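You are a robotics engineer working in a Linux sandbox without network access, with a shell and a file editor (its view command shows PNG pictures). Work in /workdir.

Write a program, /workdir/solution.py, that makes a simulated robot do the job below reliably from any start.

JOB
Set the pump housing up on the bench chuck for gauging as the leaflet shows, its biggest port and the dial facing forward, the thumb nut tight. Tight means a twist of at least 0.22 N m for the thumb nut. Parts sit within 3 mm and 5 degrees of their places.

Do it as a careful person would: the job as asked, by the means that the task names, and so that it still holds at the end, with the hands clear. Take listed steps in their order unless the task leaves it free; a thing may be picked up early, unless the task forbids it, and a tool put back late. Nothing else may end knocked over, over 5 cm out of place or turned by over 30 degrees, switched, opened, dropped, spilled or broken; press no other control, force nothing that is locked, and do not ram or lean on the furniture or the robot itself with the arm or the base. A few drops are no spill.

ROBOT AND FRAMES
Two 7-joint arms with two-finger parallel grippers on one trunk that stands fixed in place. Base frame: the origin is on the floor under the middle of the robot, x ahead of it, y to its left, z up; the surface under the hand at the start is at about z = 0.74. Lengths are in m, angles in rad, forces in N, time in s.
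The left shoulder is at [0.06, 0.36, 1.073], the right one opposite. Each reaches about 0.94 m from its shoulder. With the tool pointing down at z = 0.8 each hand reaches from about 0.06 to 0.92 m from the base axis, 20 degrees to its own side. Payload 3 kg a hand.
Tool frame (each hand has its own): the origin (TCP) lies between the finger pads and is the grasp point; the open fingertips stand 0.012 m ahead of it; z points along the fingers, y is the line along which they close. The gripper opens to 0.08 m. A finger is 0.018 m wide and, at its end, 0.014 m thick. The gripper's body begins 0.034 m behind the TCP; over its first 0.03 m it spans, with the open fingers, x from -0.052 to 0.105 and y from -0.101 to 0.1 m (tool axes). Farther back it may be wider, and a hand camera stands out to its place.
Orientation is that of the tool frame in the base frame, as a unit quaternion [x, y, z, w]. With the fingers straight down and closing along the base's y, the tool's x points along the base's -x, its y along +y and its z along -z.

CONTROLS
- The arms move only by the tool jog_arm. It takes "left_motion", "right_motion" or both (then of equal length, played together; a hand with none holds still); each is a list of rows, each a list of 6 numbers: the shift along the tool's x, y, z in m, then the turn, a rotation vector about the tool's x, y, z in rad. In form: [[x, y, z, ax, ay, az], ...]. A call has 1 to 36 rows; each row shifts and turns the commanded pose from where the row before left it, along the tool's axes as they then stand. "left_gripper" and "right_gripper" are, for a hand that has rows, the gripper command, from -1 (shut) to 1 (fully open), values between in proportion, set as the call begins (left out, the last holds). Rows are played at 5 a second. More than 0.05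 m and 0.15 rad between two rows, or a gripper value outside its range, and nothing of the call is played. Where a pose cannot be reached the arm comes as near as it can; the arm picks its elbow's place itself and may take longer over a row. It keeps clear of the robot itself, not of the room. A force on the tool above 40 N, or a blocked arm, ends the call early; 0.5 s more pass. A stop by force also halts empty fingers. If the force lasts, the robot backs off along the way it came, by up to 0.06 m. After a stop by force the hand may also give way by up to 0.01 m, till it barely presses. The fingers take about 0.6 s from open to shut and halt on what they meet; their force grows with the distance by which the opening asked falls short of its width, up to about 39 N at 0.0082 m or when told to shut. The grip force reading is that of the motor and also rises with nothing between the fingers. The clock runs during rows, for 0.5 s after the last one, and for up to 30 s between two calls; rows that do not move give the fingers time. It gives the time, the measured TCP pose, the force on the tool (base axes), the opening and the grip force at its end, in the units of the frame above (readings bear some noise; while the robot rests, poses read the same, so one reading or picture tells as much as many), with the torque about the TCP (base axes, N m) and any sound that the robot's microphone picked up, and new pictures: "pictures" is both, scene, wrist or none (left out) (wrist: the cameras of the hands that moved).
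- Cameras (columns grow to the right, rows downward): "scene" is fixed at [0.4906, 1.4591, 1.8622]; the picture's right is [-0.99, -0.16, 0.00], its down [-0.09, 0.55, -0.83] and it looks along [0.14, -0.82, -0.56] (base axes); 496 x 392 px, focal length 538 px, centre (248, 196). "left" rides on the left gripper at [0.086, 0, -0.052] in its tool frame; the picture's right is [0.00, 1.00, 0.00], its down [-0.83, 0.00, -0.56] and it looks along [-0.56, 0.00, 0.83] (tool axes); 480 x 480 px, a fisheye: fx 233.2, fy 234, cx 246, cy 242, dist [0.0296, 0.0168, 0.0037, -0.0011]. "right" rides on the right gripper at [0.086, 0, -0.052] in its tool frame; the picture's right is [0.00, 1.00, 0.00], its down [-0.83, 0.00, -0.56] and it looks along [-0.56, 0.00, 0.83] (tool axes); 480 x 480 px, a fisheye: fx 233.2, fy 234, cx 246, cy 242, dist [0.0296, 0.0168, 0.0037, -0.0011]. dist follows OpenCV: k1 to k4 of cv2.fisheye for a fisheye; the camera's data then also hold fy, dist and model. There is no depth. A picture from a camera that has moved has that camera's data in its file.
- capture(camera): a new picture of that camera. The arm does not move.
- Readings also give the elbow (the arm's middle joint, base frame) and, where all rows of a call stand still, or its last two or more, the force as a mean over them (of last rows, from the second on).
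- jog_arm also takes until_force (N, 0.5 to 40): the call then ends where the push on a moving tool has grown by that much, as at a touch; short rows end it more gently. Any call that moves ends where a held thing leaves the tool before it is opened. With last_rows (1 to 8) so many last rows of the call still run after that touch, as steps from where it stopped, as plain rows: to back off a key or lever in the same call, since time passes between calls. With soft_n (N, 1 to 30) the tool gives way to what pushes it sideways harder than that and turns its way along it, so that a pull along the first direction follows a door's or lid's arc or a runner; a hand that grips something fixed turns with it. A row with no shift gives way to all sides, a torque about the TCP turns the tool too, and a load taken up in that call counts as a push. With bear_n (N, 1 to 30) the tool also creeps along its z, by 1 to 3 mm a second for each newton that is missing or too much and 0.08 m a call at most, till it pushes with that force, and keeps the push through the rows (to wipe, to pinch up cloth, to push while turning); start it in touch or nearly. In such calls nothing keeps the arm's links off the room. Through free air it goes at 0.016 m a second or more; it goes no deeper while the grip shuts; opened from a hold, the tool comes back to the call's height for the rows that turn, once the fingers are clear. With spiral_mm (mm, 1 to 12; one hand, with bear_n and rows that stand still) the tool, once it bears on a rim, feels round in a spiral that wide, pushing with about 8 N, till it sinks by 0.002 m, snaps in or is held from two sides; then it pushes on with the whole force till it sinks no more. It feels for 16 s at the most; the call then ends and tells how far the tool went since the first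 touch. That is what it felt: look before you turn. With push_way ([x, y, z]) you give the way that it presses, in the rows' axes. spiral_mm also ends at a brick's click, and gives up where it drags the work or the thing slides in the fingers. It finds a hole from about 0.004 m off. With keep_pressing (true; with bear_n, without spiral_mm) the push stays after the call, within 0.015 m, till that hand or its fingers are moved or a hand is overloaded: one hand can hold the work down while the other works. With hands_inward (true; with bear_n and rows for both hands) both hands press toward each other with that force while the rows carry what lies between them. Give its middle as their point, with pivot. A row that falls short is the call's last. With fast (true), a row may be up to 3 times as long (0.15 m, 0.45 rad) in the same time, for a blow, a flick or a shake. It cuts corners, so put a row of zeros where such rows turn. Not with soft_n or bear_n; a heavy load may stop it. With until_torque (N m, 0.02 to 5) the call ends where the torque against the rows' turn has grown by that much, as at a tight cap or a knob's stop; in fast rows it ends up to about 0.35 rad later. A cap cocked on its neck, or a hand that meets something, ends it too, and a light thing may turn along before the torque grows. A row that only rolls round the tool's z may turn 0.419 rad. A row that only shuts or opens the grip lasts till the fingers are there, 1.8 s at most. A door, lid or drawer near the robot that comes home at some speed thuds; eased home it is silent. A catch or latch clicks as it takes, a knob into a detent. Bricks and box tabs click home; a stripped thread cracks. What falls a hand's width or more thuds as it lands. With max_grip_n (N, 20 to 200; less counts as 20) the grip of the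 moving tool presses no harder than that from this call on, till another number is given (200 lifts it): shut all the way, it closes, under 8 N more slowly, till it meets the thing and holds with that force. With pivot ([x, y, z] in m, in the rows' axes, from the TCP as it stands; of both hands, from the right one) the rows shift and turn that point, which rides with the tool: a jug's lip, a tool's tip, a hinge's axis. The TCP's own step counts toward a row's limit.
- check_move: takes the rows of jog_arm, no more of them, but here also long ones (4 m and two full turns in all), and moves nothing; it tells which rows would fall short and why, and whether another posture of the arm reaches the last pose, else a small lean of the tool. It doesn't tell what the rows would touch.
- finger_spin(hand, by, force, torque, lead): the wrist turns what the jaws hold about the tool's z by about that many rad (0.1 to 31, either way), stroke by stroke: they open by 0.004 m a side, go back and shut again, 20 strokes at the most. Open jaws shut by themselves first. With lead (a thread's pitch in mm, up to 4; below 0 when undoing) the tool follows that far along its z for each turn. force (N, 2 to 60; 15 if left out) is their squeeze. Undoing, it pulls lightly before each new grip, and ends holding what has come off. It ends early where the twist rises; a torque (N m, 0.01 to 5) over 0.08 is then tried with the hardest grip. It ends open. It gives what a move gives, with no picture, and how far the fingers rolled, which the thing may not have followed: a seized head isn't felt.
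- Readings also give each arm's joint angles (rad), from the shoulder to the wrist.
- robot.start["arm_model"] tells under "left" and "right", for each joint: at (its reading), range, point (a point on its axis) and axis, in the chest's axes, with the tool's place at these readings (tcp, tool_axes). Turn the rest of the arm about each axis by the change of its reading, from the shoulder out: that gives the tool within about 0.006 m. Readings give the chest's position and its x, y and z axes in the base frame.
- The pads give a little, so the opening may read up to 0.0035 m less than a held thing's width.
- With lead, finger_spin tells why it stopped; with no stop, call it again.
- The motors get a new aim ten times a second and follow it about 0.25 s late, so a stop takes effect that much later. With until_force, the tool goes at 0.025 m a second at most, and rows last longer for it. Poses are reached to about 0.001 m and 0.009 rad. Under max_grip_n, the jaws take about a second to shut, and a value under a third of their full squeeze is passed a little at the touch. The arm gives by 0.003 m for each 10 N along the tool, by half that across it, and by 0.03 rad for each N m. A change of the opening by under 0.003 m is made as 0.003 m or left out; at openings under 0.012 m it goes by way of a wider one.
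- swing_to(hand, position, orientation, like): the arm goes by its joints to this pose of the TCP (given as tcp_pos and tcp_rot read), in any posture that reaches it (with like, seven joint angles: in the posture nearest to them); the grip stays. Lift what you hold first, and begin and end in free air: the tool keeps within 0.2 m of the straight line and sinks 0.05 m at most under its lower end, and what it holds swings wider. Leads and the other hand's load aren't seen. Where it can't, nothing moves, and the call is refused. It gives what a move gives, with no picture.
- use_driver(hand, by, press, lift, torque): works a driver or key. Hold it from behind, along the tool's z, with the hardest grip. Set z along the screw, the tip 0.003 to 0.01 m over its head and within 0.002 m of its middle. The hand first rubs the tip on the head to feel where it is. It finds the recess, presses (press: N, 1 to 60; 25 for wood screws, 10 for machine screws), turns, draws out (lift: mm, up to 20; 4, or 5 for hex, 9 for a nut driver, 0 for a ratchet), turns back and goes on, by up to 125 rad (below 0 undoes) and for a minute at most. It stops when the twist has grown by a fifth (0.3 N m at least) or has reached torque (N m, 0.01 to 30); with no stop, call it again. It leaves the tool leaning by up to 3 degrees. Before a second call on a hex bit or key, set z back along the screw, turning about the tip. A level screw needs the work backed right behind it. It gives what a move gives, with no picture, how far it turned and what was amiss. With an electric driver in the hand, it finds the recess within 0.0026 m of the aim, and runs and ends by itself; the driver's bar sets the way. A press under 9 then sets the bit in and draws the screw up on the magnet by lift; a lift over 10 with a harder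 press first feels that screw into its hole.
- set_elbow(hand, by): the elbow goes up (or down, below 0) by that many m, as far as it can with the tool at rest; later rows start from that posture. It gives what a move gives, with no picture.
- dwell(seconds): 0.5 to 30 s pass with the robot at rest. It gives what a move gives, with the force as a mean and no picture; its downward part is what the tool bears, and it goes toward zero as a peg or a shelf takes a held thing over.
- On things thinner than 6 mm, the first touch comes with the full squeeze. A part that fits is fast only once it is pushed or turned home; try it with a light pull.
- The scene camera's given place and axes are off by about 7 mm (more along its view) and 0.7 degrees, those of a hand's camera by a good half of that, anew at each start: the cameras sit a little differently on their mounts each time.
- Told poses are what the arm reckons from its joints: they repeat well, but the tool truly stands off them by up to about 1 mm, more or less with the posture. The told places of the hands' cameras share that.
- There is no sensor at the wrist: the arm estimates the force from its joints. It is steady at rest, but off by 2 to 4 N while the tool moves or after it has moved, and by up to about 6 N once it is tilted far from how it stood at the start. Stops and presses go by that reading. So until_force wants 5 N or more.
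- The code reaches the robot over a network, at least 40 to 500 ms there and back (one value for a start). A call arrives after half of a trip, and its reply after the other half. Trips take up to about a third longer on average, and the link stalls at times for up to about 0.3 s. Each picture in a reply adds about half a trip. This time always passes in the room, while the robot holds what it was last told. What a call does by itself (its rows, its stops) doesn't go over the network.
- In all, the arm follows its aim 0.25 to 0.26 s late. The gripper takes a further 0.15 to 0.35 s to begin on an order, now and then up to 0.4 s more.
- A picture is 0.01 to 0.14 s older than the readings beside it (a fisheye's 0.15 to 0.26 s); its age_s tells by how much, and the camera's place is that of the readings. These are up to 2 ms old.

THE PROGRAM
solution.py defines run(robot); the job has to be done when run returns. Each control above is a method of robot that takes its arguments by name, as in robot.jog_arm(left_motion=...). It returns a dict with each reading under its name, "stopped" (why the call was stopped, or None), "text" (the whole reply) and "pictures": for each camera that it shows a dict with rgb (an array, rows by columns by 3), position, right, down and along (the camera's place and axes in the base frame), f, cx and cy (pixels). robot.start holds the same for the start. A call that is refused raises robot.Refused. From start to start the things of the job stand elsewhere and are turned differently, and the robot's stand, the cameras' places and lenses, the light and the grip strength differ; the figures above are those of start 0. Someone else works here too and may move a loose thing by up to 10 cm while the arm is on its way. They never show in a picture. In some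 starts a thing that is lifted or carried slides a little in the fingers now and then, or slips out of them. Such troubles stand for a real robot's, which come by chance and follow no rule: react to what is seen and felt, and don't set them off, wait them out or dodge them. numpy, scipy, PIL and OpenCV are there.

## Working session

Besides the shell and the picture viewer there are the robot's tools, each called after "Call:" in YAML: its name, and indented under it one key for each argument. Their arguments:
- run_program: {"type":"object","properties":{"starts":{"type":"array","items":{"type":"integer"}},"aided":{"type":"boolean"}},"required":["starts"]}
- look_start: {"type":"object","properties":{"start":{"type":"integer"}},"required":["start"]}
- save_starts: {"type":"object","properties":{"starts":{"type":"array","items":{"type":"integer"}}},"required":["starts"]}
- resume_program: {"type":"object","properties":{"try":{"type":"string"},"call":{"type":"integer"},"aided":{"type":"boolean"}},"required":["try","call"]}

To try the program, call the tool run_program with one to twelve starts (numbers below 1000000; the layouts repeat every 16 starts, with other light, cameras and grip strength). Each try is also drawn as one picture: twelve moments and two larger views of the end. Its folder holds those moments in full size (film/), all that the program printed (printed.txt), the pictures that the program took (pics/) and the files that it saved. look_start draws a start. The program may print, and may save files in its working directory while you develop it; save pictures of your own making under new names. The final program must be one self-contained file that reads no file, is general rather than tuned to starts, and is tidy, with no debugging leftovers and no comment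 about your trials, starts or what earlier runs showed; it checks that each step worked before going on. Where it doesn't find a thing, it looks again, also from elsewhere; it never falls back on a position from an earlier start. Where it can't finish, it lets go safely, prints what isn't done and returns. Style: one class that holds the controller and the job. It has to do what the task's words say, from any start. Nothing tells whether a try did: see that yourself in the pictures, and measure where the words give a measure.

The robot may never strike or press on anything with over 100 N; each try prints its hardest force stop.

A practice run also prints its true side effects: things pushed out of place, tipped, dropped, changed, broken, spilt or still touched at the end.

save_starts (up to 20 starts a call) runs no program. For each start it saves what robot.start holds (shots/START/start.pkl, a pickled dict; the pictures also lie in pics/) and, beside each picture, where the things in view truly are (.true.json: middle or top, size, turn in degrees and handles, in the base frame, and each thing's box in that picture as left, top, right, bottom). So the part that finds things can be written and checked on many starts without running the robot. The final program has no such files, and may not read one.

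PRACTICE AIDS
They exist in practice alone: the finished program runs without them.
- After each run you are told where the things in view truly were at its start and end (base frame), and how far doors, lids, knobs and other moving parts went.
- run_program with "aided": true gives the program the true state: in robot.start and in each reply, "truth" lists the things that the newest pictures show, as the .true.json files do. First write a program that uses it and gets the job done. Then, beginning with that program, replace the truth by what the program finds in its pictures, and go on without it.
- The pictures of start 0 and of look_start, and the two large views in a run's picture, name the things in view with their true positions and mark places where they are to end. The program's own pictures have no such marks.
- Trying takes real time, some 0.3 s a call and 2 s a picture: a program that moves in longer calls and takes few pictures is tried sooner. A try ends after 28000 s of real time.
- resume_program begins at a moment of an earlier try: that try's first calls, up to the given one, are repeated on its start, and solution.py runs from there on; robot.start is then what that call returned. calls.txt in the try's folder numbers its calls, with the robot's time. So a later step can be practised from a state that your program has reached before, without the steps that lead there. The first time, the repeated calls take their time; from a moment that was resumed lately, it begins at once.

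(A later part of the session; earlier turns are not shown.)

```bash
cd /workdir; sed -n 1,480p src/e_job.py
```

```text
# ---------------------------------------------------------------- the robot and its job

HANDS = ('left', 'right')
NAMES = dict(chuck='chuck', leaflet='leaflet', rest='gauge rest', jaw='top jaw', housing='pump housing',
             disc='setting disc', arm='gauge arm', nut='thumb nut', dial='dial gauge')
ORDER = ('jaw', 'jaw', 'jaw', 'housing', 'disc', 'arm', 'nut', 'dial')
CARRIER = dict(jaw='chuck', housing='chuck', disc='housing', arm='chuck', nut='chuck', dial='arm')
# How far, in mm, each part travels from first meeting its seat till it is home.
ENTRY = dict(jaw=10, housing=12, disc=54, arm=29, nut=15, dial=45)
# Expected errors, in mm and degrees: of a thing that stands flat, lies anyhow or is well known,
# and, in the tool's axes, of one that is held as it was gripped or has slid.
FLAT = (10, 10, 1, 0.3, 0.3, 10)
FREE = (6, 6, 6, 8, 8, 8)
KNOWN = (1.5, 1.5, 1.5, 0.5, 0.5, 0.5)
GRIPPED = (0.3, 0.5, 3, 1, 4, 1)
SLID = (4, 1, 4, 3, 8, 3)
# Likenesses: under the first a thing has gone, under the second it is not made out, over the third it is there.
GONE, ABSENT, PRESENT = 0.1, 0.3, 0.45
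NUT_TORQUES = (0.35, 0.35, 0.35, 0.35, 0.3, 0.27)
BENCH_HEIGHT = 0.74
OVER_PARTS = 0.145
TIPPING = 22 * DEGREE
STILL = [0.0] * 6


def require(condition, trouble):
    if not condition:
        raise RuntimeError(trouble)


class GaugingSetUp:
    """Drives the two arms, one at a time, through the steps of the leaflet."""

    def __init__(self, robot):
        self.robot = robot
        self.state = robot.start
        self.shoulder, self.roll_range = {}, {}
        for hand in HANDS:
            model = robot.start['arm_model'][hand]
            self.shoulder[hand] = np.add(robot.start['chest position'], model['point'][0])
            sense = np.sign(np.dot(model['axis'][6], model['tool_axes'][2]))
            self.roll_range[hand] = np.sort(sense * np.array(model['range'][6]))
        self.mount = dict.fromkeys(HANDS, MOUNT)
        self.bench_tone = {}
        self.datum = {}
        self.bench = BENCH_HEIGHT
        self.things = [SimpleNamespace(kind=kind, name=NAMES[kind], shape=SHAPES[kind], pose=None, found=False,
                                       fallen=False, seated=False)
                       for kind in ('chuck', 'leaflet', 'housing', 'disc', 'arm', 'dial', 'rest',
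                                    'jaw', 'jaw', 'jaw', 'nut')]
        self.spots = []
        self.views = []
        self.shunned = []
        self.slack = 0.0
        self.hand = 'left'
        self.load = None
        self.hold = None
        self.nut_tight = False

    # ------------------------------------------------------------ the scene as known

    def every(self, kind):
        return [thing for thing in self.things if thing.kind == kind]

    def the(self, kind):
        return self.every(kind)[0]

    def covers(self, but=None):
        return [(thing.shape, thing.pose) for thing in self.things if thing.found and thing is not but]

    def room(self, points, obstacles):
        """How far the points are from the bench and from the obstacles."""
        least = points[:, 2].min() - self.bench
        for shape, pose in obstacles:
            local = transform(inverse(pose), points)
            near = local[np.linalg.norm(local - shape.centre, axis=1) < shape.radius + 0.04]
            if len(near):
                least = min(least, distance_to(shape, near).min())
        return least

    def seats(self, kind):
        """The poses at which a part of this kind may end."""
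        chuck = self.the('chuck').pose
        if kind == 'jaw':
            seats = [chuck @ level(*polar(JAW_SEAT, slot, CHUCK_TOP) * MM, slot + 180) for slot in SLOTS]
            return [seat for seat in seats
                    if not any(jaw.seated and gap(jaw.pose, seat)[0] < 0.01 for jaw in self.every('jaw'))]
        if kind == 'housing':
            return [chuck @ level(0, 0, (CHUCK_TOP + JAW_TOP) * MM)]
        if kind == 'disc':
            return lookalikes(kind, self.the('housing').pose @ level(0, 0, HOUSING_FLOOR * MM))
        if kind == 'arm':
            return [chuck @ level(0, POST_Y * MM, POST_SHOULDER * MM, 90)]
        if kind == 'nut':
            return lookalikes(kind, chuck @ level(0, POST_Y * MM, (POST_SHOULDER + ARM_TOP) * MM))
        hole = transform(self.the('arm').pose, np.array([ARM_REACH, 0, ARM_TOP + DIAL_OVER_SEAT]) * MM)
        return [frame(hole, chuck[:3, :3])]

    def misfit(self, thing, seats):
        """The nearest seat, the part's offset from it in mm, and its angle to it in degrees."""
        seat = min(seats, key=lambda seat: np.dot(gap(seat, thing.pose), (1, 0.01)))
        tilt = np.linalg.norm(swing(seat[:3, 2], thing.pose[:3, 2]))
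        angle = tilt if thing.kind in ROUND else gap(seat, thing.pose)[1]
        return seat, (thing.pose - seat)[:3, 3] / MM, angle / DEGREE

    def next_kind(self):
        return next((kind for kind in ORDER if not all(thing.seated for thing in self.every(kind))), None)

    def judge(self, thing):
        """Notes whether a part whose turn has come sits on its seat."""
        if thing.kind == self.next_kind():
            seat, offset, angle = self.misfit(thing, self.seats(thing.kind))
            thing.seated = (np.linalg.norm(offset) < 3.5 and angle < (2.5 if thing.kind in ('housing', 'dial') else 6)
                            and (thing.kind != 'nut' or self.nut_tight))
            log('  judge', thing.kind, thing.seated, off(thing.pose, seat), versus(self, thing.kind, thing.pose))  # DEV
            if thing.seated:
                thing.pose = seat

    def on_thread(self, thing):
        if thing.kind != 'nut':
            return False
        _, offset, angle = self.misfit(thing, self.seats('nut'))
        return np.linalg.norm(offset[:2]) < 3 and abs(offset[2]) < NUT_THREAD + 2 and angle < 6

    def lies_flat(self, thing):
        tipping = (settled(thing.kind, thing.pose, self.bench) - thing.pose)[2]
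        return np.linalg.norm(tipping[:3]) < 0.03 and abs(tipping[3]) < 0.003

    def has_room(self, thing, pose):
        """Whether a part could be at a pose without sinking into the bench or into another thing."""
        skin = transform(pose, thing.shape.skin)
        core = (skin + skin.mean(0)) / 2
        inside = sum((distance_to(shape, transform(inverse(other), core)) < 0).mean()
                     for shape, other in self.covers(thing))
        return self.room(skin, []) > -0.008 and inside < 0.3

    def lose(self, thing, fallen):
        log('  LOST', thing.kind, 'fallen', fallen)  # DEV
        thing.found = False
        thing.fallen = thing.fallen or fallen
        self.views = [] if fallen else self.views[-1:]

    # ------------------------------------------------------------ what the arms can reach

    def posture(self, hand, tool):
        """How the arm stands, elbow up, for a tool pose, and how much reach and roll it has left."""
        upper, lower, along = 0.3266, 0.3928, tool[:3, 2]
        flange = tool[:3, 3] - 0.207 * along
        forearm = unit(flange - self.shoulder[hand])
        for _ in range(3):
            outward = unit(forearm - along * (forearm @ along))
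            wrist = flange - 0.088 * outward
            span = np.linalg.norm(wrist - self.shoulder[hand])
            toward = (wrist - self.shoulder[hand]) / span
            bend = 0.21 + np.arccos(min(1, (span ** 2 + lower ** 2 - upper ** 2) / (2 * span * lower)))
            forearm = toward * np.cos(bend) + unit(toward * toward[2] - Z) * np.sin(bend)
        low, high = self.roll_range[hand]
        middle = (low + high) / 2
        roll = (np.arctan2(outward @ tool[:3, 1], -outward @ tool[:3, 0]) - middle + np.pi) % (2 * np.pi) - np.pi
        return SimpleNamespace(wrist=wrist, forearm=forearm, toward=toward, roll=roll + middle,
                               spare_reach=upper + lower - span, spare_roll=(high - low) / 2 - abs(roll),
                               bend=np.arccos(np.clip(forearm @ along, -1, 1)))

    def strain(self, hand, tool):
        """What a pose costs for being near the arm's limits, or like one that went wrong."""
        posture = self.posture(hand, tool)
        if posture.spare_reach < 0.008 or posture.spare_roll < 0.04 or posture.bend < 0.15:
            return np.inf
        failures = sum(hand == other and np.max(np.divide(gap(tool, pose), (0.08, 0.3))) < 1
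                       for other, pose in self.shunned)
        return (max(0, 0.03 - posture.spare_reach) * 30 + max(0, 0.3 - posture.spare_roll) * 2
                + max(0, 0.5 - posture.bend) * 2 + 0.5 * failures)

    def hand_room(self, hand, tool, obstacles):
        posture = self.posture(hand, tool)
        forearm = posture.wrist - np.outer(np.arange(5) * 0.04, posture.forearm)
        arm_room = min((distance_to(shape, transform(inverse(pose), forearm)).min() for shape, pose in obstacles),
                       default=1)
        return min(self.room(transform(tool, HAND_POINTS), obstacles), arm_room - 0.075)

    def finger_room(self, tool, opening, obstacles):
        return self.room(transform(tool, finger_shape(round(opening)).skin), obstacles)

    def leeway(self, tool):
        """How far the hand, with what it holds, is from everything else at a pose."""
        obstacles = self.covers(self.load)
        least = min(self.hand_room(self.hand, tool, obstacles), self.finger_room(tool, self.opening(), obstacles))
        if self.load:
            least = min(least, self.room(transform(tool @ self.hold.grip, self.load.shape.skin), obstacles))
        return least

    def drawn_in(self, tool):
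        """The pose, moved toward the shoulder if the arm would fall short of it."""
        posture = self.posture(self.hand, tool)
        return shifted(tool, -1.1 * max(0, 0.008 - posture.spare_reach) * unit(posture.toward * (1, 1, 0)))

    def stride(self, start, end, step):
        """Poses from start to end that roll the way round which the wrist allows."""
        tilt = swing(start[:3, 2], end[:3, 2])
        roll = turn_vector((turn(tilt) @ start[:3, :3]).T @ end[:3, :3])[2]
        if abs(roll) > 0.35:
            allowed = self.posture(self.hand, end).roll - self.posture(self.hand, start).roll
            roll += 2 * np.pi * round((allowed - roll) / (2 * np.pi))
        shift = end[:3, 3] - start[:3, 3]
        angle = np.hypot(np.linalg.norm(tilt), roll)
        count = int(max(np.linalg.norm(shift) / step, angle / min(0.13, 5 * step))) + 1
        return [frame(start[:3, 3] + share * shift, turn(share * tilt) @ start[:3, :3] @ turn(share * roll * Z))
                for share in np.arange(1, count + 1) / count]

    def route(self, goal):
        """The lowest clear way to a pose, or None. An empty hand crosses above all loose parts."""
        start = self.tool()
        ends = [(self.leeway(end), end) for end in (start, goal)]
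        low, top = sorted((start[2, 3], goal[2, 3]))
        floor = 0 if self.load or np.linalg.norm((goal - start)[:2, 3]) < 0.03 else self.bench + OVER_PARTS

        def margin(pose):
            return min(0.015, *(room - 0.001 + 0.2 * np.linalg.norm((pose - end)[:2, 3]) + 0.02 * gap(pose, end)[1]
                                for room, end in ends))

        heights = list(max(top, floor) + np.arange(0, 0.36, 0.02))
        for height in [None] * int(low > floor - 0.005) + heights:
            corners = [start, goal]
            if height is not None:
                corners[1:1] = [self.drawn_in(shifted(pose, Z * (height - pose[2, 3]))) for pose in corners]
            poses = []
            for before, after in zip(corners, corners[1:]):
                step = 0.015 if after is goal and height is not None else 0.025
                leg = [self.drawn_in(pose) for pose in self.stride(before, after, step)]
                poses += leg + leg[-1:]
            if all(self.leeway(pose) >= margin(pose) for pose in poses):
                return poses
        return None

    # ------------------------------------------------------------ moving

    def tool(self, hand=None):
        hand = hand or self.hand
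        return frame(self.state[hand + '_tcp_pos'], Rotation.from_quat(self.state[hand + '_tcp_rot']).as_matrix())

    def opening(self, hand=None):
        return self.state[(hand or self.hand) + '_width'] / MM

    def note(self, reply):
        """Takes in a reply, and with it where a held part is or that it is gone."""
        self.state = reply
        if reply['stopped'] and 'as much as was asked' not in reply['stopped']: log('   stopped:', reply['stopped'][:100])  # DEV
        thing = self.load
        if thing:
            thing.pose = self.tool() @ self.hold.grip
            if self.opening() < 0.5 * self.hold.width or reply[self.hand + '_grip_force'] < 3:
                self.load = None
                self.lose(thing, fallen=True)
                self.state = self.robot.dwell(seconds=2)
                raise RuntimeError(f'the {thing.name} slipped out of the fingers')

    def jog(self, rows, opening=None, **options):
        """Plays rows; tells whether nothing stopped the arm."""
        if opening is not None:
            options[self.hand + '_gripper'] = float(np.clip(opening / 40 - 1, -1, 1))
        for first in range(0, len(rows), 36):
            self.note(self.robot.jog_arm(**{self.hand + '_motion': rows[first:first + 36]}, **options))
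            if self.state['stopped']:
                break
        return not self.state['stopped']

    def follow(self, poses, **options):
        steps = [inverse(before) @ after for before, after in zip([self.tool()] + poses, poses)]
        return self.jog([[*map(float, step[:3, 3]), *map(float, turn_vector(step))] for step in steps], **options)

    def glide(self, goal, **options):
        """Moves slowly and straight to a pose."""
        return self.follow(self.stride(self.tool(), goal, 0.012), **options)

    def set_opening(self, opening):
        if abs(opening - self.opening()) > 2:
            self.jog([STILL] * 4, opening)

    def travel(self, goal):
        """Goes to a pose by a clear way; tells whether the hand got there."""
        poses = self.route(goal)
        if poses is not None and self.follow(poses):
            distance, angle = gap(self.tool(), goal)
            if distance < 0.006 and angle < 0.04:
                return True
        log('   travel failed', poses is not None, show(goal, True), show(self.tool(), True), self.state[self.hand + '_joint angles'])  # DEV
        self.shunned.append((self.hand, goal))
        return False

    def park(self):
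        """Takes the hand out of the other's way, and the arm back to an easy posture."""
        side = np.sign(self.shoulder[self.hand][1])
        home = frame((0.48, side * 0.4, self.bench + 0.36), axes_along(-Z, Y))
        if gap(self.tool(), home)[0] > 0.01 and not self.travel(home):
            self.glide(shifted(self.tool(), Z * max(0, home[2, 3] - self.tool()[2, 3])), until_force=15)
            self.note(self.robot.swing_to(hand=self.hand, position=home[:3, 3].tolist(), orientation=[0, 1, 0, 0],
                                          like=list(self.robot.start[self.hand + '_joint angles'])))

    def use(self, hand):
        if hand != self.hand:
            self.park()
            self.hand = hand
        self.the('chuck').pose = self.datum.get(hand, self.the('chuck').pose)

    def hand_for(self, place):
        """The hand on whose side of the chuck a place lies; near the middle, the one at work."""
        across = place[1] - self.the('chuck').pose[1, 3]
        return self.hand if abs(across) < 0.1 else HANDS[int(across < 0)]

    # ------------------------------------------------------------ looking

    def view_of(self, hand, picture):
        return make_view(picture, self.tool(hand), self.opening(hand), self.mount[hand], self.bench_tone.get(hand))

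    def look(self):
        view = self.view_of(self.hand, self.robot.capture(camera=self.hand)['pictures'][self.hand])
        self.views = self.views[-15:] + [view]
        note_view(self, self.hand, view)  # DEV
        return view

    def look_at(self, target, distance, heading, lean):
        """A picture of a place, or None. The camera stands in the direction heading from the fingers,
        counted from the robot round the hand's own side; the tool leans to look more steeply."""
        side = np.sign(self.shoulder[self.hand][1])
        rotation = turn(Z * -side * heading * DEGREE) @ axes_along(-Z, Y) @ turn(Y * lean * DEGREE)
        camera = rotation @ self.mount[self.hand][:3]
        self.set_opening(80)
        for extra in np.arange(0, 0.2, 0.02):
            tool = frame(target - camera[:, 2] * (distance + extra) - camera[:, 3], rotation)
            tool = shifted(self.drawn_in(self.drawn_in(shifted(tool, X * 0.02))), X * -0.02)
            if (tool[2, 3] > self.bench + OVER_PARTS and self.strain(self.hand, tool) < np.inf
                    and self.leeway(tool) > 0.02):
                return self.look() if self.travel(tool) else None
        return None

    def weigh(self, thing, pose, spread):
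        """Fits a pose to the latest pictures that show it best and scores it by the two likeliest.
        A pose flat on the bench is preferred to a tilted one that is hardly likelier."""
        shape, covers = thing.shape, self.covers(thing)
        views = sorted(self.views[::-1], key=lambda view: -exposure(view, shape, pose, covers))[:3]

        def lead(guess, spread):
            pose = fit(views, shape, guess, spread, covers, ROUGH + FINE)
            scores = [likeness(view, shape, fit([view], shape, pose, KNOWN, covers), covers) for view in views]
            second, best = sorted([0, 0] + scores)[-2:]
            return SimpleNamespace(pose=pose, best=best, score=np.sqrt(best * second))

        found = lead(pose, spread)
        flat = settled(thing.kind, found.pose, self.bench)
        if spread == FREE and abs(flat - found.pose)[2, 3] < 0.012:
            on_bench = lead(flat, FLAT)
            if on_bench.best + on_bench.score > found.best + found.score - 0.08:
                return on_bench
        return found

    def suggest(self, thing, view, around, within):
        """Scored poses of a thing in a picture: standing on the bench or, after a fall, lying
        anyhow on the bench or on the chuck."""
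        chuck = self.the('chuck').pose
        decks = [(0, around, within)]
        if thing.fallen and np.linalg.norm((around - chuck[:3, 3])[:2]) < within + 0.1:
            top = CHUCK_TOP + (JAW_TOP + HOUSING_TOP) * self.the('housing').seated
            decks += [(PLATE_TOP, transform(chuck, Y * -0.02), 0.13), (top, chuck[:3, 3], 0.06)]
        found = []
        for height, centre, reach in decks:
            stances = []
            for up in UPS[thing.kind][:None if thing.fallen else 1]:
                turns = [0] if thing.kind in ROUND and abs(up[2]) == 1 else range(0, 360, 6)
                stances += lying(thing.kind, up, self.bench + height * MM, turns)
            found += search(view, thing.shape, stances, centre, reach, self.covers(thing),
                            FREE if thing.fallen else FLAT)
        return found + self.hunches(thing, view)

    def hunches(self, thing, view):
        """Scored poses of a fallen part that has only dropped straight down, or onto its seat."""
        if not thing.fallen or thing.pose is None:
            return []
        guesses = [shifted(thing.pose, Z * -drop * MM) for drop in range(0, 100, 10)]
        if thing.kind == self.next_kind():
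            seat = self.misfit(thing, self.seats(thing.kind))[0]
            guesses += [shifted(seat, Z * rise * MM) for rise in range(0, ENTRY[thing.kind] + 1, 8)]
        covers = self.covers(thing)
        poses = [fit([view], thing.shape, guess, FREE, covers, ROUGH + FINE) for guess in guesses]
        return [(likeness(view, thing.shape, pose, covers), pose) for pose in poses]

    def best_lead(self, thing, suggestions):
        """The suggested pose that the latest pictures together bear out best, or None."""
        leads = [self.weigh(thing, pose, FREE if thing.fallen else FLAT)
                 for _, pose in distinct(thing.shape, suggestions, 5)]
        if thing.kind in GRASPS:
            leads = [lead for lead in leads if self.has_room(thing, lead.pose)]
        log('   leads', thing.kind, ' '.join('%.2f/%.2f' % (lead.score, lead.best) for lead in leads))  # DEV
        return max(leads, key=lambda lead: lead.score + 0.5 * lead.best, default=None)

    def accept(self, thing, lead):
        if lead and lead.score > PRESENT:
            thing.pose, thing.found = lead.pose, True
            log('  found', thing.kind, round(lead.score, 2), show(lead.pose), versus(self, thing.kind, lead.pose))  # DEV
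            self.judge(thing)
        return thing.found

    def review(self, view, but=None):
        """Follows the loose things near the hand, and notes those that are no longer there."""
        for thing in self.things[1:]:
            if thing.found and not thing.seated and thing is not but and thing is not self.load:
                covers = self.covers(thing)
                near = np.linalg.norm((thing.pose - view.tool)[:2, 3]) < 0.2 + thing.shape.radius
                if near and exposure(view, thing.shape, thing.pose, covers) > 0.6:
                    pose = fit([view], thing.shape, thing.pose, FLAT if self.lies_flat(thing) else KNOWN,
                               covers, ROUGH + FINE)
                    score = likeness(view, thing.shape, pose, covers)
                    note_fit(view, thing, score)  # DEV
                    if max(score, likeness(view, thing.shape, thing.pose, covers)) < GONE:
                        self.lose(thing, fallen=False)
                    elif score > PRESENT and gap(pose, thing.pose)[0] > 0.004:
                        thing.pose = pose

    def locate(self, thing):
        """Looks from place to place till two pictures agree on where a thing is."""
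        chuck = self.the('chuck').pose[:3, 3]
        last = None if thing.pose is None else transform(thing.pose, thing.shape.centre)
        tour = [(chuck + (x, y, 0), heading) for x, y, heading in (
            (-0.12, 0, 0), (-0.04, 0.22, -70), (-0.04, 0.4, 70), (-0.04, -0.22, -70), (-0.04, -0.4, 70),
            (0.1, 0, 160), (-0.1, 0.55, 0), (-0.1, -0.55, 0))]
        if last is not None:
            tour = [(last, 70), (last, -80)] + sorted(tour, key=lambda stop: np.linalg.norm(stop[0] - last))
        for thing.fallen in sorted({thing.fallen, True}) if thing.kind in GRASPS else [False]:
            for place, heading in tour if thing.kind in GRASPS else tour[:2]:
                self.use(self.hand_for(place))
                view = self.look_at(place, 0.3, heading, 20)
                if view is None:
                    continue
                self.review(view)
                lead = self.best_lead(thing, self.suggest(thing, view, place, 0.35))
                if lead and lead.best > ABSENT:
                    centre = transform(lead.pose, thing.shape.centre)
                    self.use(self.hand_for(centre))
                    for turned in (-90, 30) if thing.fallen or lead.score < PRESENT else ():
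                        view = self.look_at(centre, 0.16 + thing.shape.radius, (heading + turned + 130) % 260 - 130, 5)
                        near = self.suggest(thing, view, centre, 0.05) if view else []
                        lead = self.best_lead(thing, near + [(1, lead.pose)]) or lead
                        if lead.best < PRESENT or lead.score > PRESENT + 0.15:
                            break
                if self.accept(thing, lead):
                    return True
        return False

    def locate_missing(self):
        for thing in self.things:
            if not thing.found and (thing.kind in GRASPS or thing.pose is not None) and not self.locate(thing):
                thing.pose = None

    # ------------------------------------------------------------ getting to know the bench

    def learn_bench_tone(self):
        area = np.stack(np.meshgrid(np.linspace(0.55, 0.9, 40), np.linspace(-0.45, 0.45, 60), self.bench), -1)
        for hand in HANDS:
            view = self.view_of(hand, self.robot.start['pictures'][hand])
            pixels = project(view, transform(inverse(view.camera), area.reshape(-1, 3)))
            columns, rows = pixels[in_picture(view, pixels)].astype(int).T
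            self.bench_tone[hand] = np.median(tones(view.image)[rows, columns], 0)

    def find_fixtures(self, views):
        """Finds the chuck and the leaflet roughly, before the cameras are calibrated."""
        for kind, turns, ahead, spread in (('chuck', range(0, 360, 6), 0.75, (10, 10, 8, 1, 1, 10)),
                                           ('leaflet', range(-48, 49, 4), 1.05, FLAT)):
            thing = self.the(kind)
            shape, covers = thing.shape, self.covers(thing)
            found = [entry for view in views for entry in
                     search(view, shape, lying(kind, Z, self.bench, turns), X * ahead, 0.45, covers, spread)]
            agreed = [(np.mean([likeness(view, shape, fit([view], shape, pose, FREE, covers, ROUGH + FINE), covers)
                                for view in views] + [score]), pose) for score, pose in distinct(shape, found, 5)]
            score, thing.pose = max(agreed, key=lambda entry: entry[0], default=(0, None))
            thing.found = score > PRESENT
            log(kind, score, show(thing.pose))  # DEV

    def calibrate(self):
        """Finds the camera's true mount and the chuck's pose from views of it from several sides."""
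        chuck = self.the('chuck')
        target = transform(chuck.pose, Z * CHUCK_TOP * MM)
```

```bash
cd /workdir; sed -n 481,940p src/e_job.py; cat src/z_dev.py
```

```text
        views = [self.look_at(target, 0.2, heading, lean)
                 for heading, lean in ((-60, 15), (0, -15), (50, 20), (100, -15), (150, 25), (190, 0))]
        views = [view for view in views if view]
        if len(views) < 3:
            return False
        covers = self.covers(chuck)
        seen = [inverse(view.camera) @ fit([view], chuck.shape, chuck.pose, (10, 10, 10, 1, 1, 1), covers,
                                           ((14, 5),) + ROUGH + FINE) for view in views]

        def arrange(numbers):
            return [view.tool @ MOUNT @ twist(numbers[:6]) for view in views], chuck.pose @ twist(numbers[6:])

        def disagreement(numbers):
            cameras, pose = arrange(numbers)
            errors = [inverse(pose) @ camera @ sighting for camera, sighting in zip(cameras, seen)]
            misses = [np.r_[error[:3, 3], 0.1 * turn_vector(error)] for error in errors]
            return np.concatenate(misses + [0.02 * numbers]) / MM

        rough = least_squares(disagreement, np.zeros(12), loss='soft_l1').x
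        numbers = rough + adjust(views, chuck.shape, lambda step: arrange(rough + step),
                                 np.repeat((0.003, 0.01) * 2, 3), covers, FINE)
        pose = arrange(numbers)[1]
        score = np.median([likeness(view, chuck.shape, pose, covers) for view in views])
        log('calibrated', self.hand, len(views), numbers[:6] * 1e3, show(pose), score)  # DEV
        if score > 0.6:
            self.mount[self.hand] = MOUNT @ twist(numbers[:6])
            chuck.pose = self.datum[self.hand] = pose
            self.bench = pose[2, 3]
        return score > 0.6

    def get_bearings(self):
        """Finds the chuck, calibrates both cameras on it and looks over the bench for the parts."""
        self.learn_bench_tone()
        views = [self.view_of(hand, self.robot.start['pictures'][hand]) for hand in HANDS]
        self.find_fixtures(views)
        overviews = []
        for hand in HANDS[::-1]:
            self.use(hand)
            side = np.sign(self.shoulder[hand][1])
            for x, y in ((0.6, 0.1), (0.68, 0.25), (0.52, 0), (0.66, 0)):
                if self.the('chuck').found and self.calibrate():
                    break
                self.views = []
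                self.travel(frame((x, side * y, self.bench + 0.38), axes_along(-Z, Y)))
                self.find_fixtures([self.look()])
            require(hand in self.datum, 'the chuck was not found')
            place = self.the('chuck').pose[:3, 3] + (-0.04, side * 0.24, 0)
            self.look_at(place, 0.3, 70, 20)
            overviews += [(self.views[-1], place), (self.views[1], self.the('chuck').pose[:3, 3])]
        for thing in self.things[1:]:
            found = [(1, thing.pose)] if thing.found else [
                entry for view, place in overviews for entry in self.suggest(thing, view, place, 0.32)]
            thing.found = False
            self.accept(thing, self.best_lead(thing, found))
        self.locate_missing()
        # The bench reaches at least as far as the things that stand on it.
        places = np.array([thing.pose[:2, 3] for thing in self.things if thing.found])
        grid = self.the('chuck').pose[:2, 3] + np.mgrid[-0.28:0.11:0.04, -0.48:0.49:0.04].reshape(2, -1).T
        self.spots = grid[((grid > places.min(0) - 0.01) & (grid < places.max(0) + 0.01)).all(1)]

    # ------------------------------------------------------------ choosing how to hold a part

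    def pose_cost(self, hand, thing, grasp, pose, rise, limit=np.inf, slack=0.0):
        """What it costs to have the part in this grasp at a pose and to raise it from there."""
        tool = pose @ grasp.pose
        cost = 1.5 * (1 + tool[2, 2])
        if cost >= limit or tool[2, 2] > -0.15:
            return np.inf
        raised = shifted(tool, Z * rise * MM)
        cost += self.strain(hand, tool) + self.strain(hand, raised)
        if cost >= limit:
            return np.inf
        obstacles, slack = self.covers(thing), slack + self.slack
        backed = tool @ frame(Z * -0.025)
        if any(self.finger_room(at, grasp.opening, obstacles) < 0.0015 - slack for at in (tool, backed)):
            return np.inf
        body = min(self.hand_room(hand, at, obstacles) for at in (tool, backed, raised))
        return np.inf if body < 0.004 - slack else cost + max(0, 0.018 - body) * 60

    def plan(self, things, grasps, goals, rise):
        """The best hand, part and grasp that serve both where the part lies and at a goal, or None."""
        hulls = np.array([grasp.hull for grasp in grasps])
        aims = np.array([grasp.pose[:3, 2] for grasp in grasps])

        def from_above(pose):
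            return ((hulls @ pose[2, :3]).min(1) + pose[2, 3] > self.bench - self.slack) & (aims @ pose[2, :3] < -0.15)

        suited = np.array([from_above(goal) for goal in goals])
        options = []
        for thing, hand in product(things, HANDS):
            crossing = max(0, np.sign(self.shoulder[hand][1]) * (self.the('chuck').pose - thing.pose)[1, 3])
            for start in lookalikes(thing.kind, thing.pose):
                for index in np.flatnonzero(from_above(start) & suited.any(0)):
                    grasp = grasps[index]
                    eye = unit(grasp.pose[:3, :3] @ MOUNT[:3, 3])
                    cost = grasp.cost + 0.8 * (1 - eye[2]) + 0.2 * (hand != self.hand) + 4 * crossing
                    options.append(SimpleNamespace(hand=hand, thing=thing, start=start, grasp=grasp, cost=cost,
                                                   least=cost + 1.5 * (1 + aims[index] @ start[2, :3]),
                                                   goals=list(compress(goals, suited[:, index]))))
        best, lowest = None, np.inf
        for option in sorted(options, key=lambda option: option.least):
            if option.least >= lowest:
                break
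            holding = option.hand, option.thing, option.grasp
            first = option.cost + self.pose_cost(*holding, option.start, 30, lowest - option.cost)
            for goal in option.goals if first < lowest else ():
                cost = first + self.pose_cost(*holding, goal, rise, lowest - first)
                if cost < lowest:
                    option.cost, option.goal = cost, goal
                    best, lowest = option, cost
        return best

    def layings(self, thing):
        """Lists of poses in which to lay a part aside, those nearest to upright first."""
        others = [transform(pose, shape.skin)[:, :2] for shape, pose in self.covers(thing)]
        clear = np.array([min(np.linalg.norm(points - spot, axis=1).min() for points in others)
                          for spot in self.spots])
        merit = np.minimum(clear, 0.13) - 0.1 * np.linalg.norm(self.spots - thing.pose[:2, 3], axis=1)
        spots = []
        for index in np.argsort(-merit):
            apart = all(np.linalg.norm(self.spots[index] - spot) > 0.07 for spot in spots)
            if apart and clear[index] > thing.shape.radius + 0.01 and merit[index] > merit.max() - 0.035:
                spots.append(self.spots[index])
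        groups = {}
        for up in UPS[thing.kind]:
            if thing.kind == 'dial' and up[2] == 1:
                places = [rest.pose[:2, 3] for rest in self.every('rest') if rest.found]
            else:
                places = spots[:3]
            way = swing(unit(up), thing.pose[2, :3])
            as_now = np.linalg.norm(way) < 0.45
            for short in (0, TIPPING) if tips_home(thing.kind, up) and not as_now else (0,):
                groups.setdefault((-round(up[2]), as_now, short), []).extend(
                    shifted(pose, (*place, 0)) for place in places
                    for pose in lying(thing.kind, turn(unit(way) * short) @ up, self.bench, range(0, 360, 30)))
        return [groups[rank] for rank in sorted(groups) if groups[rank]]

    def fitting(self, things):
        kind = things[0].kind
        return self.plan(things, GRASPS[kind], self.seats(kind), ENTRY[kind] + 10)

    def way_on(self, thing):
        """A plan that takes the part to its seat or else nearer to upright, or None."""
        rightings = (self.plan([thing], ALL_GRASPS[thing.kind], goals, 20) for goals in self.layings(thing)
                     if uprightness(goals[0]) > uprightness(thing.pose))
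        return self.fitting([thing]) or next(filter(None, rightings), None)

    def detour(self, thing, goals):
        """A plan to lay a part aside so that there is a way on or that it is at least righted, or None."""
        start, plans = thing.pose, []
        for _ in range(8):
            plan = goals and self.plan([thing], ALL_GRASPS[thing.kind], goals, 20)
            if not plan:
                break
            thing.pose = settled(thing.kind, plan.goal, self.bench)
            onward = self.way_on(thing)
            thing.pose = start
            if onward or uprightness(plan.goal) > uprightness(start):
                plan.cost += onward.cost if onward else 10
                plans.append(plan)
            if onward and onward.cost < 1.2 + len(plans):
                break
            goals = [goal for goal in goals if gap(goal, plan.goal)[1] > 0.1]
        return min(plans, key=lambda plan: plan.cost, default=None)

    def choose(self, kind):
        """A plan for a part of this kind, and whether it leads straight to the seat."""
        things = [thing for thing in self.every(kind) if not thing.seated and thing.found]
        require(things, f'a {NAMES[kind]} was not found')
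        plan = self.fitting(things)
        if plan:
            return plan, True
        for thing in things:
            for goals in self.layings(thing):
                plan = self.detour(thing, goals)
                if plan:
                    return plan, False
        self.slack = min(0.003, self.slack + 0.001)
        for thing in things:
            self.lose(thing, fallen=False)
        raise RuntimeError(f'the fingers cannot get at the {NAMES[kind]}')

    def best_goal(self, goals, rise):
        """The goal that best suits the part as it is now held, or None."""
        grasp = SimpleNamespace(pose=inverse(self.hold.grip), opening=self.hold.opening)
        costs = [self.pose_cost(self.hand, self.load, grasp, goal, rise, slack=0.002)
                 + 0.1 * gap(goal, self.load.pose)[1] for goal in goals]
        return goals[np.argmin(costs)] if min(costs) < np.inf else None

    # ------------------------------------------------------------ handling a part

    def grip(self, plan):
        """Comes down to a part, checking on the way that it is still there, and closes on it."""
        thing, grasp = plan.thing, plan.grasp
        self.use(plan.hand)
        self.set_opening(grasp.opening)
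        self.views = self.views[-2:]
        planned = thing.pose = plan.start
        before = self.drawn_in(planned @ grasp.pose @ frame(Z * -0.045))
        above = self.drawn_in(shifted(before, Z * max(0, self.bench + OVER_PARTS - before[2, 3])))
        for stop in [above, before][int(gap(above, before)[0] < 0.02):]:
            require(self.travel(stop), f'the hand did not get to the {thing.name}')
            view = self.look()
            covers = self.covers(thing)
            if self.lies_flat(thing):
                thing.pose = fit([view], thing.shape, thing.pose, FLAT, covers, ROUGH + FINE)
            else:
                thing.pose = fit(self.views, thing.shape, thing.pose, FREE, covers, ROUGH + FINE)
            score = likeness(view, thing.shape, fit([view], thing.shape, thing.pose, KNOWN, covers), covers)
            note_fit(view, thing, score)  # DEV
            log(' approach', round(score, 2), show(thing.pose), versus(self, thing.kind, thing.pose))  # DEV
            if score < ABSENT:
                self.lose(thing, fallen=False)
            known = sum(other.found for other in self.things)
            self.review(view, thing)
            require(thing.found and gap(thing.pose, planned)[0] < 0.008
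                    and known == sum(other.found for other in self.things), 'something has been moved')
        goal = thing.pose @ grasp.pose
        self.glide(goal @ frame(Z * -0.025), until_force=8) and self.glide(goal, until_force=8)
        if gap(self.tool(), goal)[0] < 0.003:
            self.set_opening(0)
            log(' gripped', self.opening(), self.state[self.hand + '_grip_force'], off(self.tool(), goal))  # DEV
            if abs(self.opening() - grasp.width) < 4.5:
                grip = inverse(self.tool()) @ thing.pose
                self.load = thing
                self.hold = SimpleNamespace(grip=grip, settled=grip, width=self.opening(), opening=grasp.opening,
                                            likeness=score)
                return
        self.shunned.append((self.hand, goal))
        self.back_off(grasp.opening)
        raise RuntimeError(f'the fingers did not close on the {thing.name}')

    def back_off(self, opening):
        self.load = None
        self.views = []
        self.set_opening(opening)
        self.glide(self.drawn_in(self.tool() @ frame(Z * -0.045)))

    def check_load(self, view):
        """Finds how the part now sits in the fingers; tells whether it could be made out."""
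        thing, hold = self.load, self.hold
        covers = self.covers(thing)
        if exposure(view, thing.shape, thing.pose, covers) < 0.5 * exposure(view, thing.shape, thing.pose, []):
            return False

        def trial(grip, spread):
            pose = fit([view], thing.shape, view.tool @ grip, spread, covers, ROUGH + FINE, view.tool)
            return likeness(view, thing.shape, pose, covers), inverse(view.tool) @ pose

        score, grip = trial(hold.settled, GRIPPED)
        down = -view.tool[2, :3]
        for enough, shifts, tips in (
                (np.inf, [0 * X], [0]),
                (0.85 * hold.likeness, [-4 * down, 4 * down, 10 * down, -7 * X, 7 * X], range(-20, 21, 10)),
                (PRESENT, [0 * X, 8 * down, 16 * down, -14 * X, 14 * X], range(-105, 106, 15))):
            if score < enough:
                slides = [frame(shift * MM, turn(Y * tip * DEGREE)) for shift in shifts for tip in tips]
                other = max((trial(slide @ hold.settled, SLID) for slide in slides), key=lambda entry: entry[0])
                if other[0] > score + 0.06 + 0.4 * min(0.3, gap(other[1], hold.settled)[1]):
                    log('   slid', round(score, 2), '->', round(other[0], 2), off(other[1], hold.settled))  # DEV
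                    score, grip = other
        if score > ABSENT:
            if np.max(np.divide(gap(grip, hold.settled), (0.003, 0.05))) > 1:
                hold.settled = grip
            hold.grip = grip
            thing.pose = view.tool @ grip
        note_fit(view, thing, score)  # DEV
        log('  held', round(score, 2), off(grip, hold.settled), self.opening())  # DEV
        return score > ABSENT

    def lift(self):
        """Raises the part till it hangs free; a heavy one may swing down in the fingers."""
        thing = self.load
        rise = 55 if thing.kind in ('dial', 'disc') and self.leeway(self.tool()) < -0.003 else 25
        for _ in range(4):
            require(self.glide(shifted(self.tool(), Z * rise * MM)), f'the {thing.name} did not come free')
            view = self.look()
            self.review(view)
            self.check_load(view)
            if self.room(transform(thing.pose, thing.shape.skin), []) > 0.01:
                break

    def line_up(self, goals, carrier, rise):
        """Brings the held part just over the best goal, as a picture shows the two; gives that
        goal, or None if the part is not held in a way that suits any."""
        thing = self.load
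        planned = carrier and carrier.pose
        goal = self.best_goal(goals, rise + 8)
        if goal is None or not self.travel(shifted(goal, Z * (rise + 8) * MM) @ inverse(self.hold.grip)):
            return None
        for _ in range(5):
            view = self.look()
            if not self.check_load(view):
                return None
            if self.best_goal([goal], rise) is None:
                return goal if carrier is None and gap(thing.pose, goal)[1] < 0.7 else None
            aim = goal
            if carrier:
                sighted = fit([view], carrier.shape, planned, KNOWN[:5] + (0.5 if carrier.kind == 'chuck' else 2,),
                              self.covers(carrier))
                score = likeness(view, carrier.shape, sighted, self.covers(carrier))
                log('    base', carrier.kind, round(score, 2), off(sighted, planned))  # DEV
                if score > ABSENT:
                    aim = frame(transform(sighted @ inverse(planned), goal[:3, 3]), goal[:3, :3])
            hover = shifted(aim, Z * rise * MM)
            distance, angle = gap(thing.pose, hover)
            log('  hover', off(thing.pose, hover))  # DEV
            if distance > 0.012 or angle > 0.1:
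                self.travel(hover @ inverse(self.hold.grip))
            elif distance > 0.0006 or angle > 0.01:
                self.glide(hover @ inverse(self.hold.grip))
            if distance < 0.002 and angle < 0.025:
                break
        return aim

    def insert(self, goals, carrier):
        """Lines the held part up with a seat and presses it home; tells whether it went."""
        thing = self.load
        short = NUT_THREAD * (thing.kind == 'nut')
        for attempt in range(4):
            seat = self.line_up(goals, carrier, ENTRY[thing.kind] + 4)
            if seat is None:
                continue
            self.glide(shifted(seat, Z * (short - 3) * MM) @ inverse(self.hold.grip), until_force=8)
            log('  down', off(thing.pose, seat), self.state[self.hand + '_ft_force'])  # DEV
            down = (-self.tool()[2, :3]).tolist()
            for feeling in ({}, dict(spiral_mm=4 + attempt), {}):
                self.jog([STILL] * 6, bear_n=10, push_way=down, **feeling)
                log('  press', feeling, off(thing.pose, seat), self.state[self.hand + '_ft_force'])  # DEV
                if not feeling and (thing.pose - seat)[2, 3] / MM < short + 3.5:
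                    return True
            self.glide(shifted(self.tool(), Z * ((seat - thing.pose)[2, 3] + (ENTRY[thing.kind] + 8) * MM)))
        return False

    def tighten(self):
        """Spins the nut down till the wrist feels the twist that makes it tight."""
        nut = self.load
        self.load = None
        for torque in NUT_TORQUES:
            self.note(self.robot.finger_spin(hand=self.hand, by=31, force=20, torque=torque, lead=1.25))
            log('  spin', self.state['fingers rolled'], self.state[self.hand + '_tcp_pos'], self.state['t'])  # DEV
            if self.state['stopped']:
                break
        self.nut_tight = 'rose to the torque' in (self.state['stopped'] or '')
        nut.pose = self.misfit(nut, self.seats('nut'))[0]

    def release(self, thing):
        """Lets go, backs off and sees where the part has come to rest."""
        self.back_off(max(self.hold.opening, self.opening()))
        self.look()
        expected = thing.pose
        for heading in (None, -40, 50):
            if heading:
                self.look_at(transform(expected, thing.shape.centre), 0.15 + thing.shape.radius, heading, 5)
            lead = self.weigh(thing, expected, FREE)
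            log('  released', round(lead.best, 2), round(lead.score, 2), show(lead.pose))  # DEV
            if lead.best > PRESENT:
                thing.pose = lead.pose
                self.judge(thing)
            if thing.seated:
                return
        if lead.score < PRESENT + 0.1:
            self.lose(thing, fallen=True)

    def set_aside(self, *planned):
        """Puts the held part down in a free place: as planned, or as upright as the grasp allows."""
        thing = self.load
        for goals in [[goal] for goal in planned] + self.layings(thing):
            if thing.kind == 'dial' and goals[0][2, 2] > 0.9:
                if self.best_goal(goals, ENTRY['dial']) is not None and self.insert(goals, self.the('rest')):
                    break
            elif self.line_up(goals, None, 10) is not None:
                break
        self.put_down()
        if self.room(transform(thing.pose, thing.shape.skin), []) < 0.005:
            thing.pose = settled(thing.kind, thing.pose, self.bench)
        self.release(thing)

    def put_down(self):
        """Lowers the held part till something bears it."""
        self.glide(shifted(self.tool(), Z * (self.bench - self.tool()[2, 3])), until_force=7)

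    def handle(self, kind):
        """One attempt to fit a part of this kind."""
        plan, direct = self.choose(kind)
        thing = plan.thing
        log('PLAN', kind, plan.hand, direct, round(plan.cost, 2), 'pick', show(thing.pose @ plan.grasp.pose, True), 'place', show(plan.goal @ plan.grasp.pose, True), 't', self.state['t'])  # DEV
        self.grip(plan)
        if not self.on_thread(thing):
            self.lift()
            if not direct:
                return self.set_aside(plan.goal)
            if not self.insert(self.seats(kind), self.the(CARRIER[kind])):
                return self.set_aside()
        if kind == 'nut':
            self.tighten()
        return self.release(thing)

    # ------------------------------------------------------------ the job

    def fit_parts(self):
        """Fits the parts in the leaflet's order, starting a step anew whenever it goes wrong."""
        attempts = dict.fromkeys(ORDER, 0)
        while True:
            kind = self.next_kind()
            try:
                if self.load:
                    self.set_aside()
                self.locate_missing()
                kind = self.next_kind()
                if kind is None:
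                    return
                self.handle(kind)
            except (RuntimeError, self.robot.Refused) as trouble:
                print(f'Setback: {trouble}.')
                log('SETBACK', trouble, 't', self.state['t'])  # DEV
            attempts[kind] += 1
            require(attempts[kind] < 8 + 2 * ORDER.count(kind), f'the {NAMES[kind]} could not be fitted')

    def inspect(self):
        """Looks at the finished set-up from two sides and names what is out of place."""
        self.views = []
        for heading in (-35, 45):
            self.look_at(self.the('housing').pose[:3, 3] + Z * 0.1, 0.22, heading, -15)
        for kind in ORDER[3:]:
            thing = self.the(kind)
            lead = self.weigh(thing, thing.pose, KNOWN[:3] + (1, 1, 3))
            if lead.score > ABSENT:
                thing.pose = lead.pose
                _, offset, angle = self.misfit(thing, self.seats(kind))
                log('inspect', kind, round(lead.score, 2), offset, round(angle, 1))  # DEV
                thing.seated = np.linalg.norm(offset) < 3 and angle < 5

    def stand_clear(self):
        if self.load:
            self.put_down()
            self.back_off(self.hold.opening)
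        self.park()

    def work(self):
        for steps in ((self.get_bearings, self.fit_parts, self.inspect), (self.stand_clear,)):
            try:
                for step in steps:
                    step()
            except (RuntimeError, self.robot.Refused) as trouble:
                print(f'Stopped: {trouble}.')
        undone = [thing.name for thing in self.things if thing.kind in ORDER and not thing.seated]
        print('Not in place: ' + ', '.join(undone) + '.' if undone else 'The set-up is complete.')


def run(robot):
    GaugingSetUp(robot).work()


# ================================================================ development aids
import pickle as _pickle, time as _time, traceback as _tb
np.set_printoptions(suppress=True, precision=2, linewidth=250, legacy='1.25')
_LOG = []; _FITS = []; _TRUTH = {}; _T0 = _time.time(); _OUT = []
def log(*a):
    s = ' '.join(str(round(x, 3) if isinstance(x, float) else x) for x in a); _OUT.append(s)
    with open('log.txt', 'a') as f: f.write(s + '\n')
def _yaw(T): return np.degrees(np.arctan2(T[1, 0], T[0, 0]))
def show(T, tool=False):
    if T is None: return 'None'
    if tool: return '(%.3f %.3f %.3f cam %.0f z[%.2f %.2f])' % (*T[:3, 3], _yaw(T), T[0, 2], T[1, 2])
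    return '(%.1f %.1f %.1f yaw %.1f up[%.1f %.1f %.2f])' % (*T[:3, 3] * 1e3, _yaw(T), *np.degrees(T[:2, 2]), T[2, 2])
def off(A, B):
    return '[%.2f %.2f %.2f | %.1f %.1f %.1f]' % (*(A[:3, 3] - B[:3, 3]) * 1e3, *np.degrees(turn_vector(A[:3, :3] @ B[:3, :3].T)))
def versus(job, kind, T):
    c = transform(T, SHAPES[kind].centre)
    ts = [t for t in _TRUTH.get('t') or [] if t['name'] == NAMES.get(kind, 'gauge rest')]
    if not ts: return ''
    t = min(ts, key=lambda t: np.linalg.norm(t['centre'] - c))
    return 'truth %s yaw %s tilt %s d %s' % (t['centre'], t['yaw'], t['tilt'], ((c - t['centre']) * 1e3).round(1))
def note_view(job, hand, view):
    view.number = len(_LOG)
    _LOG.append(dict(hand=hand, tool=view.tool, mount=job.mount[hand], opening=job.opening(), tone=job.bench_tone[hand], t=job.state['t'],
        pic=_TRUTH['pic'], truth=_TRUTH.get('t'), things=[(t.kind, t.pose.copy()) for t in job.things if t.found], call=_TRUTH.get('n', 0)))
    log('      view', view.number, 'call', _TRUTH.get('n', 0))
def note_fit(view, thing, score):
    _FITS.append((getattr(view, 'number', -1), thing.kind, thing.pose.copy(), score))
class _Spy:
    def __init__(s, r): s._r = r; s.start = r.start; s.Refused = r.Refused
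    def __getattr__(s, name):
        f = getattr(s._r, name)
        def g(**k):
            r = f(**k); _TRUTH['n'] = _TRUTH.get('n', 0) + 1
            if r.get('truth'): _TRUTH['t'] = r['truth']
            if name == 'capture': _TRUTH['pic'] = r['pictures'][k['camera']]
            for key in r:
                if 'sound' in key or 'hear' in key: log('   SOUND', key, r[key])
            with open('replies.txt', 'a') as o: o.write('%d %s %s\n%s\n\n' % (_TRUTH['n'], name, {a: (len(b) if 'motion' in a else b) for a, b in k.items()}, r['text']))
            return r
        return g
_run = run
def run(robot):
    try:
        _run(_Spy(robot))
    except Exception:
        log(_tb.format_exc()); print('CRASH', _tb.format_exc()[-300:])
    finally:
        _pickle.dump((_LOG, _FITS), open('log.pkl', 'wb'))
        print('real s', round(_time.time() - _T0), 'cpu', round(_time.process_time()), 'views', len(_LOG))
```

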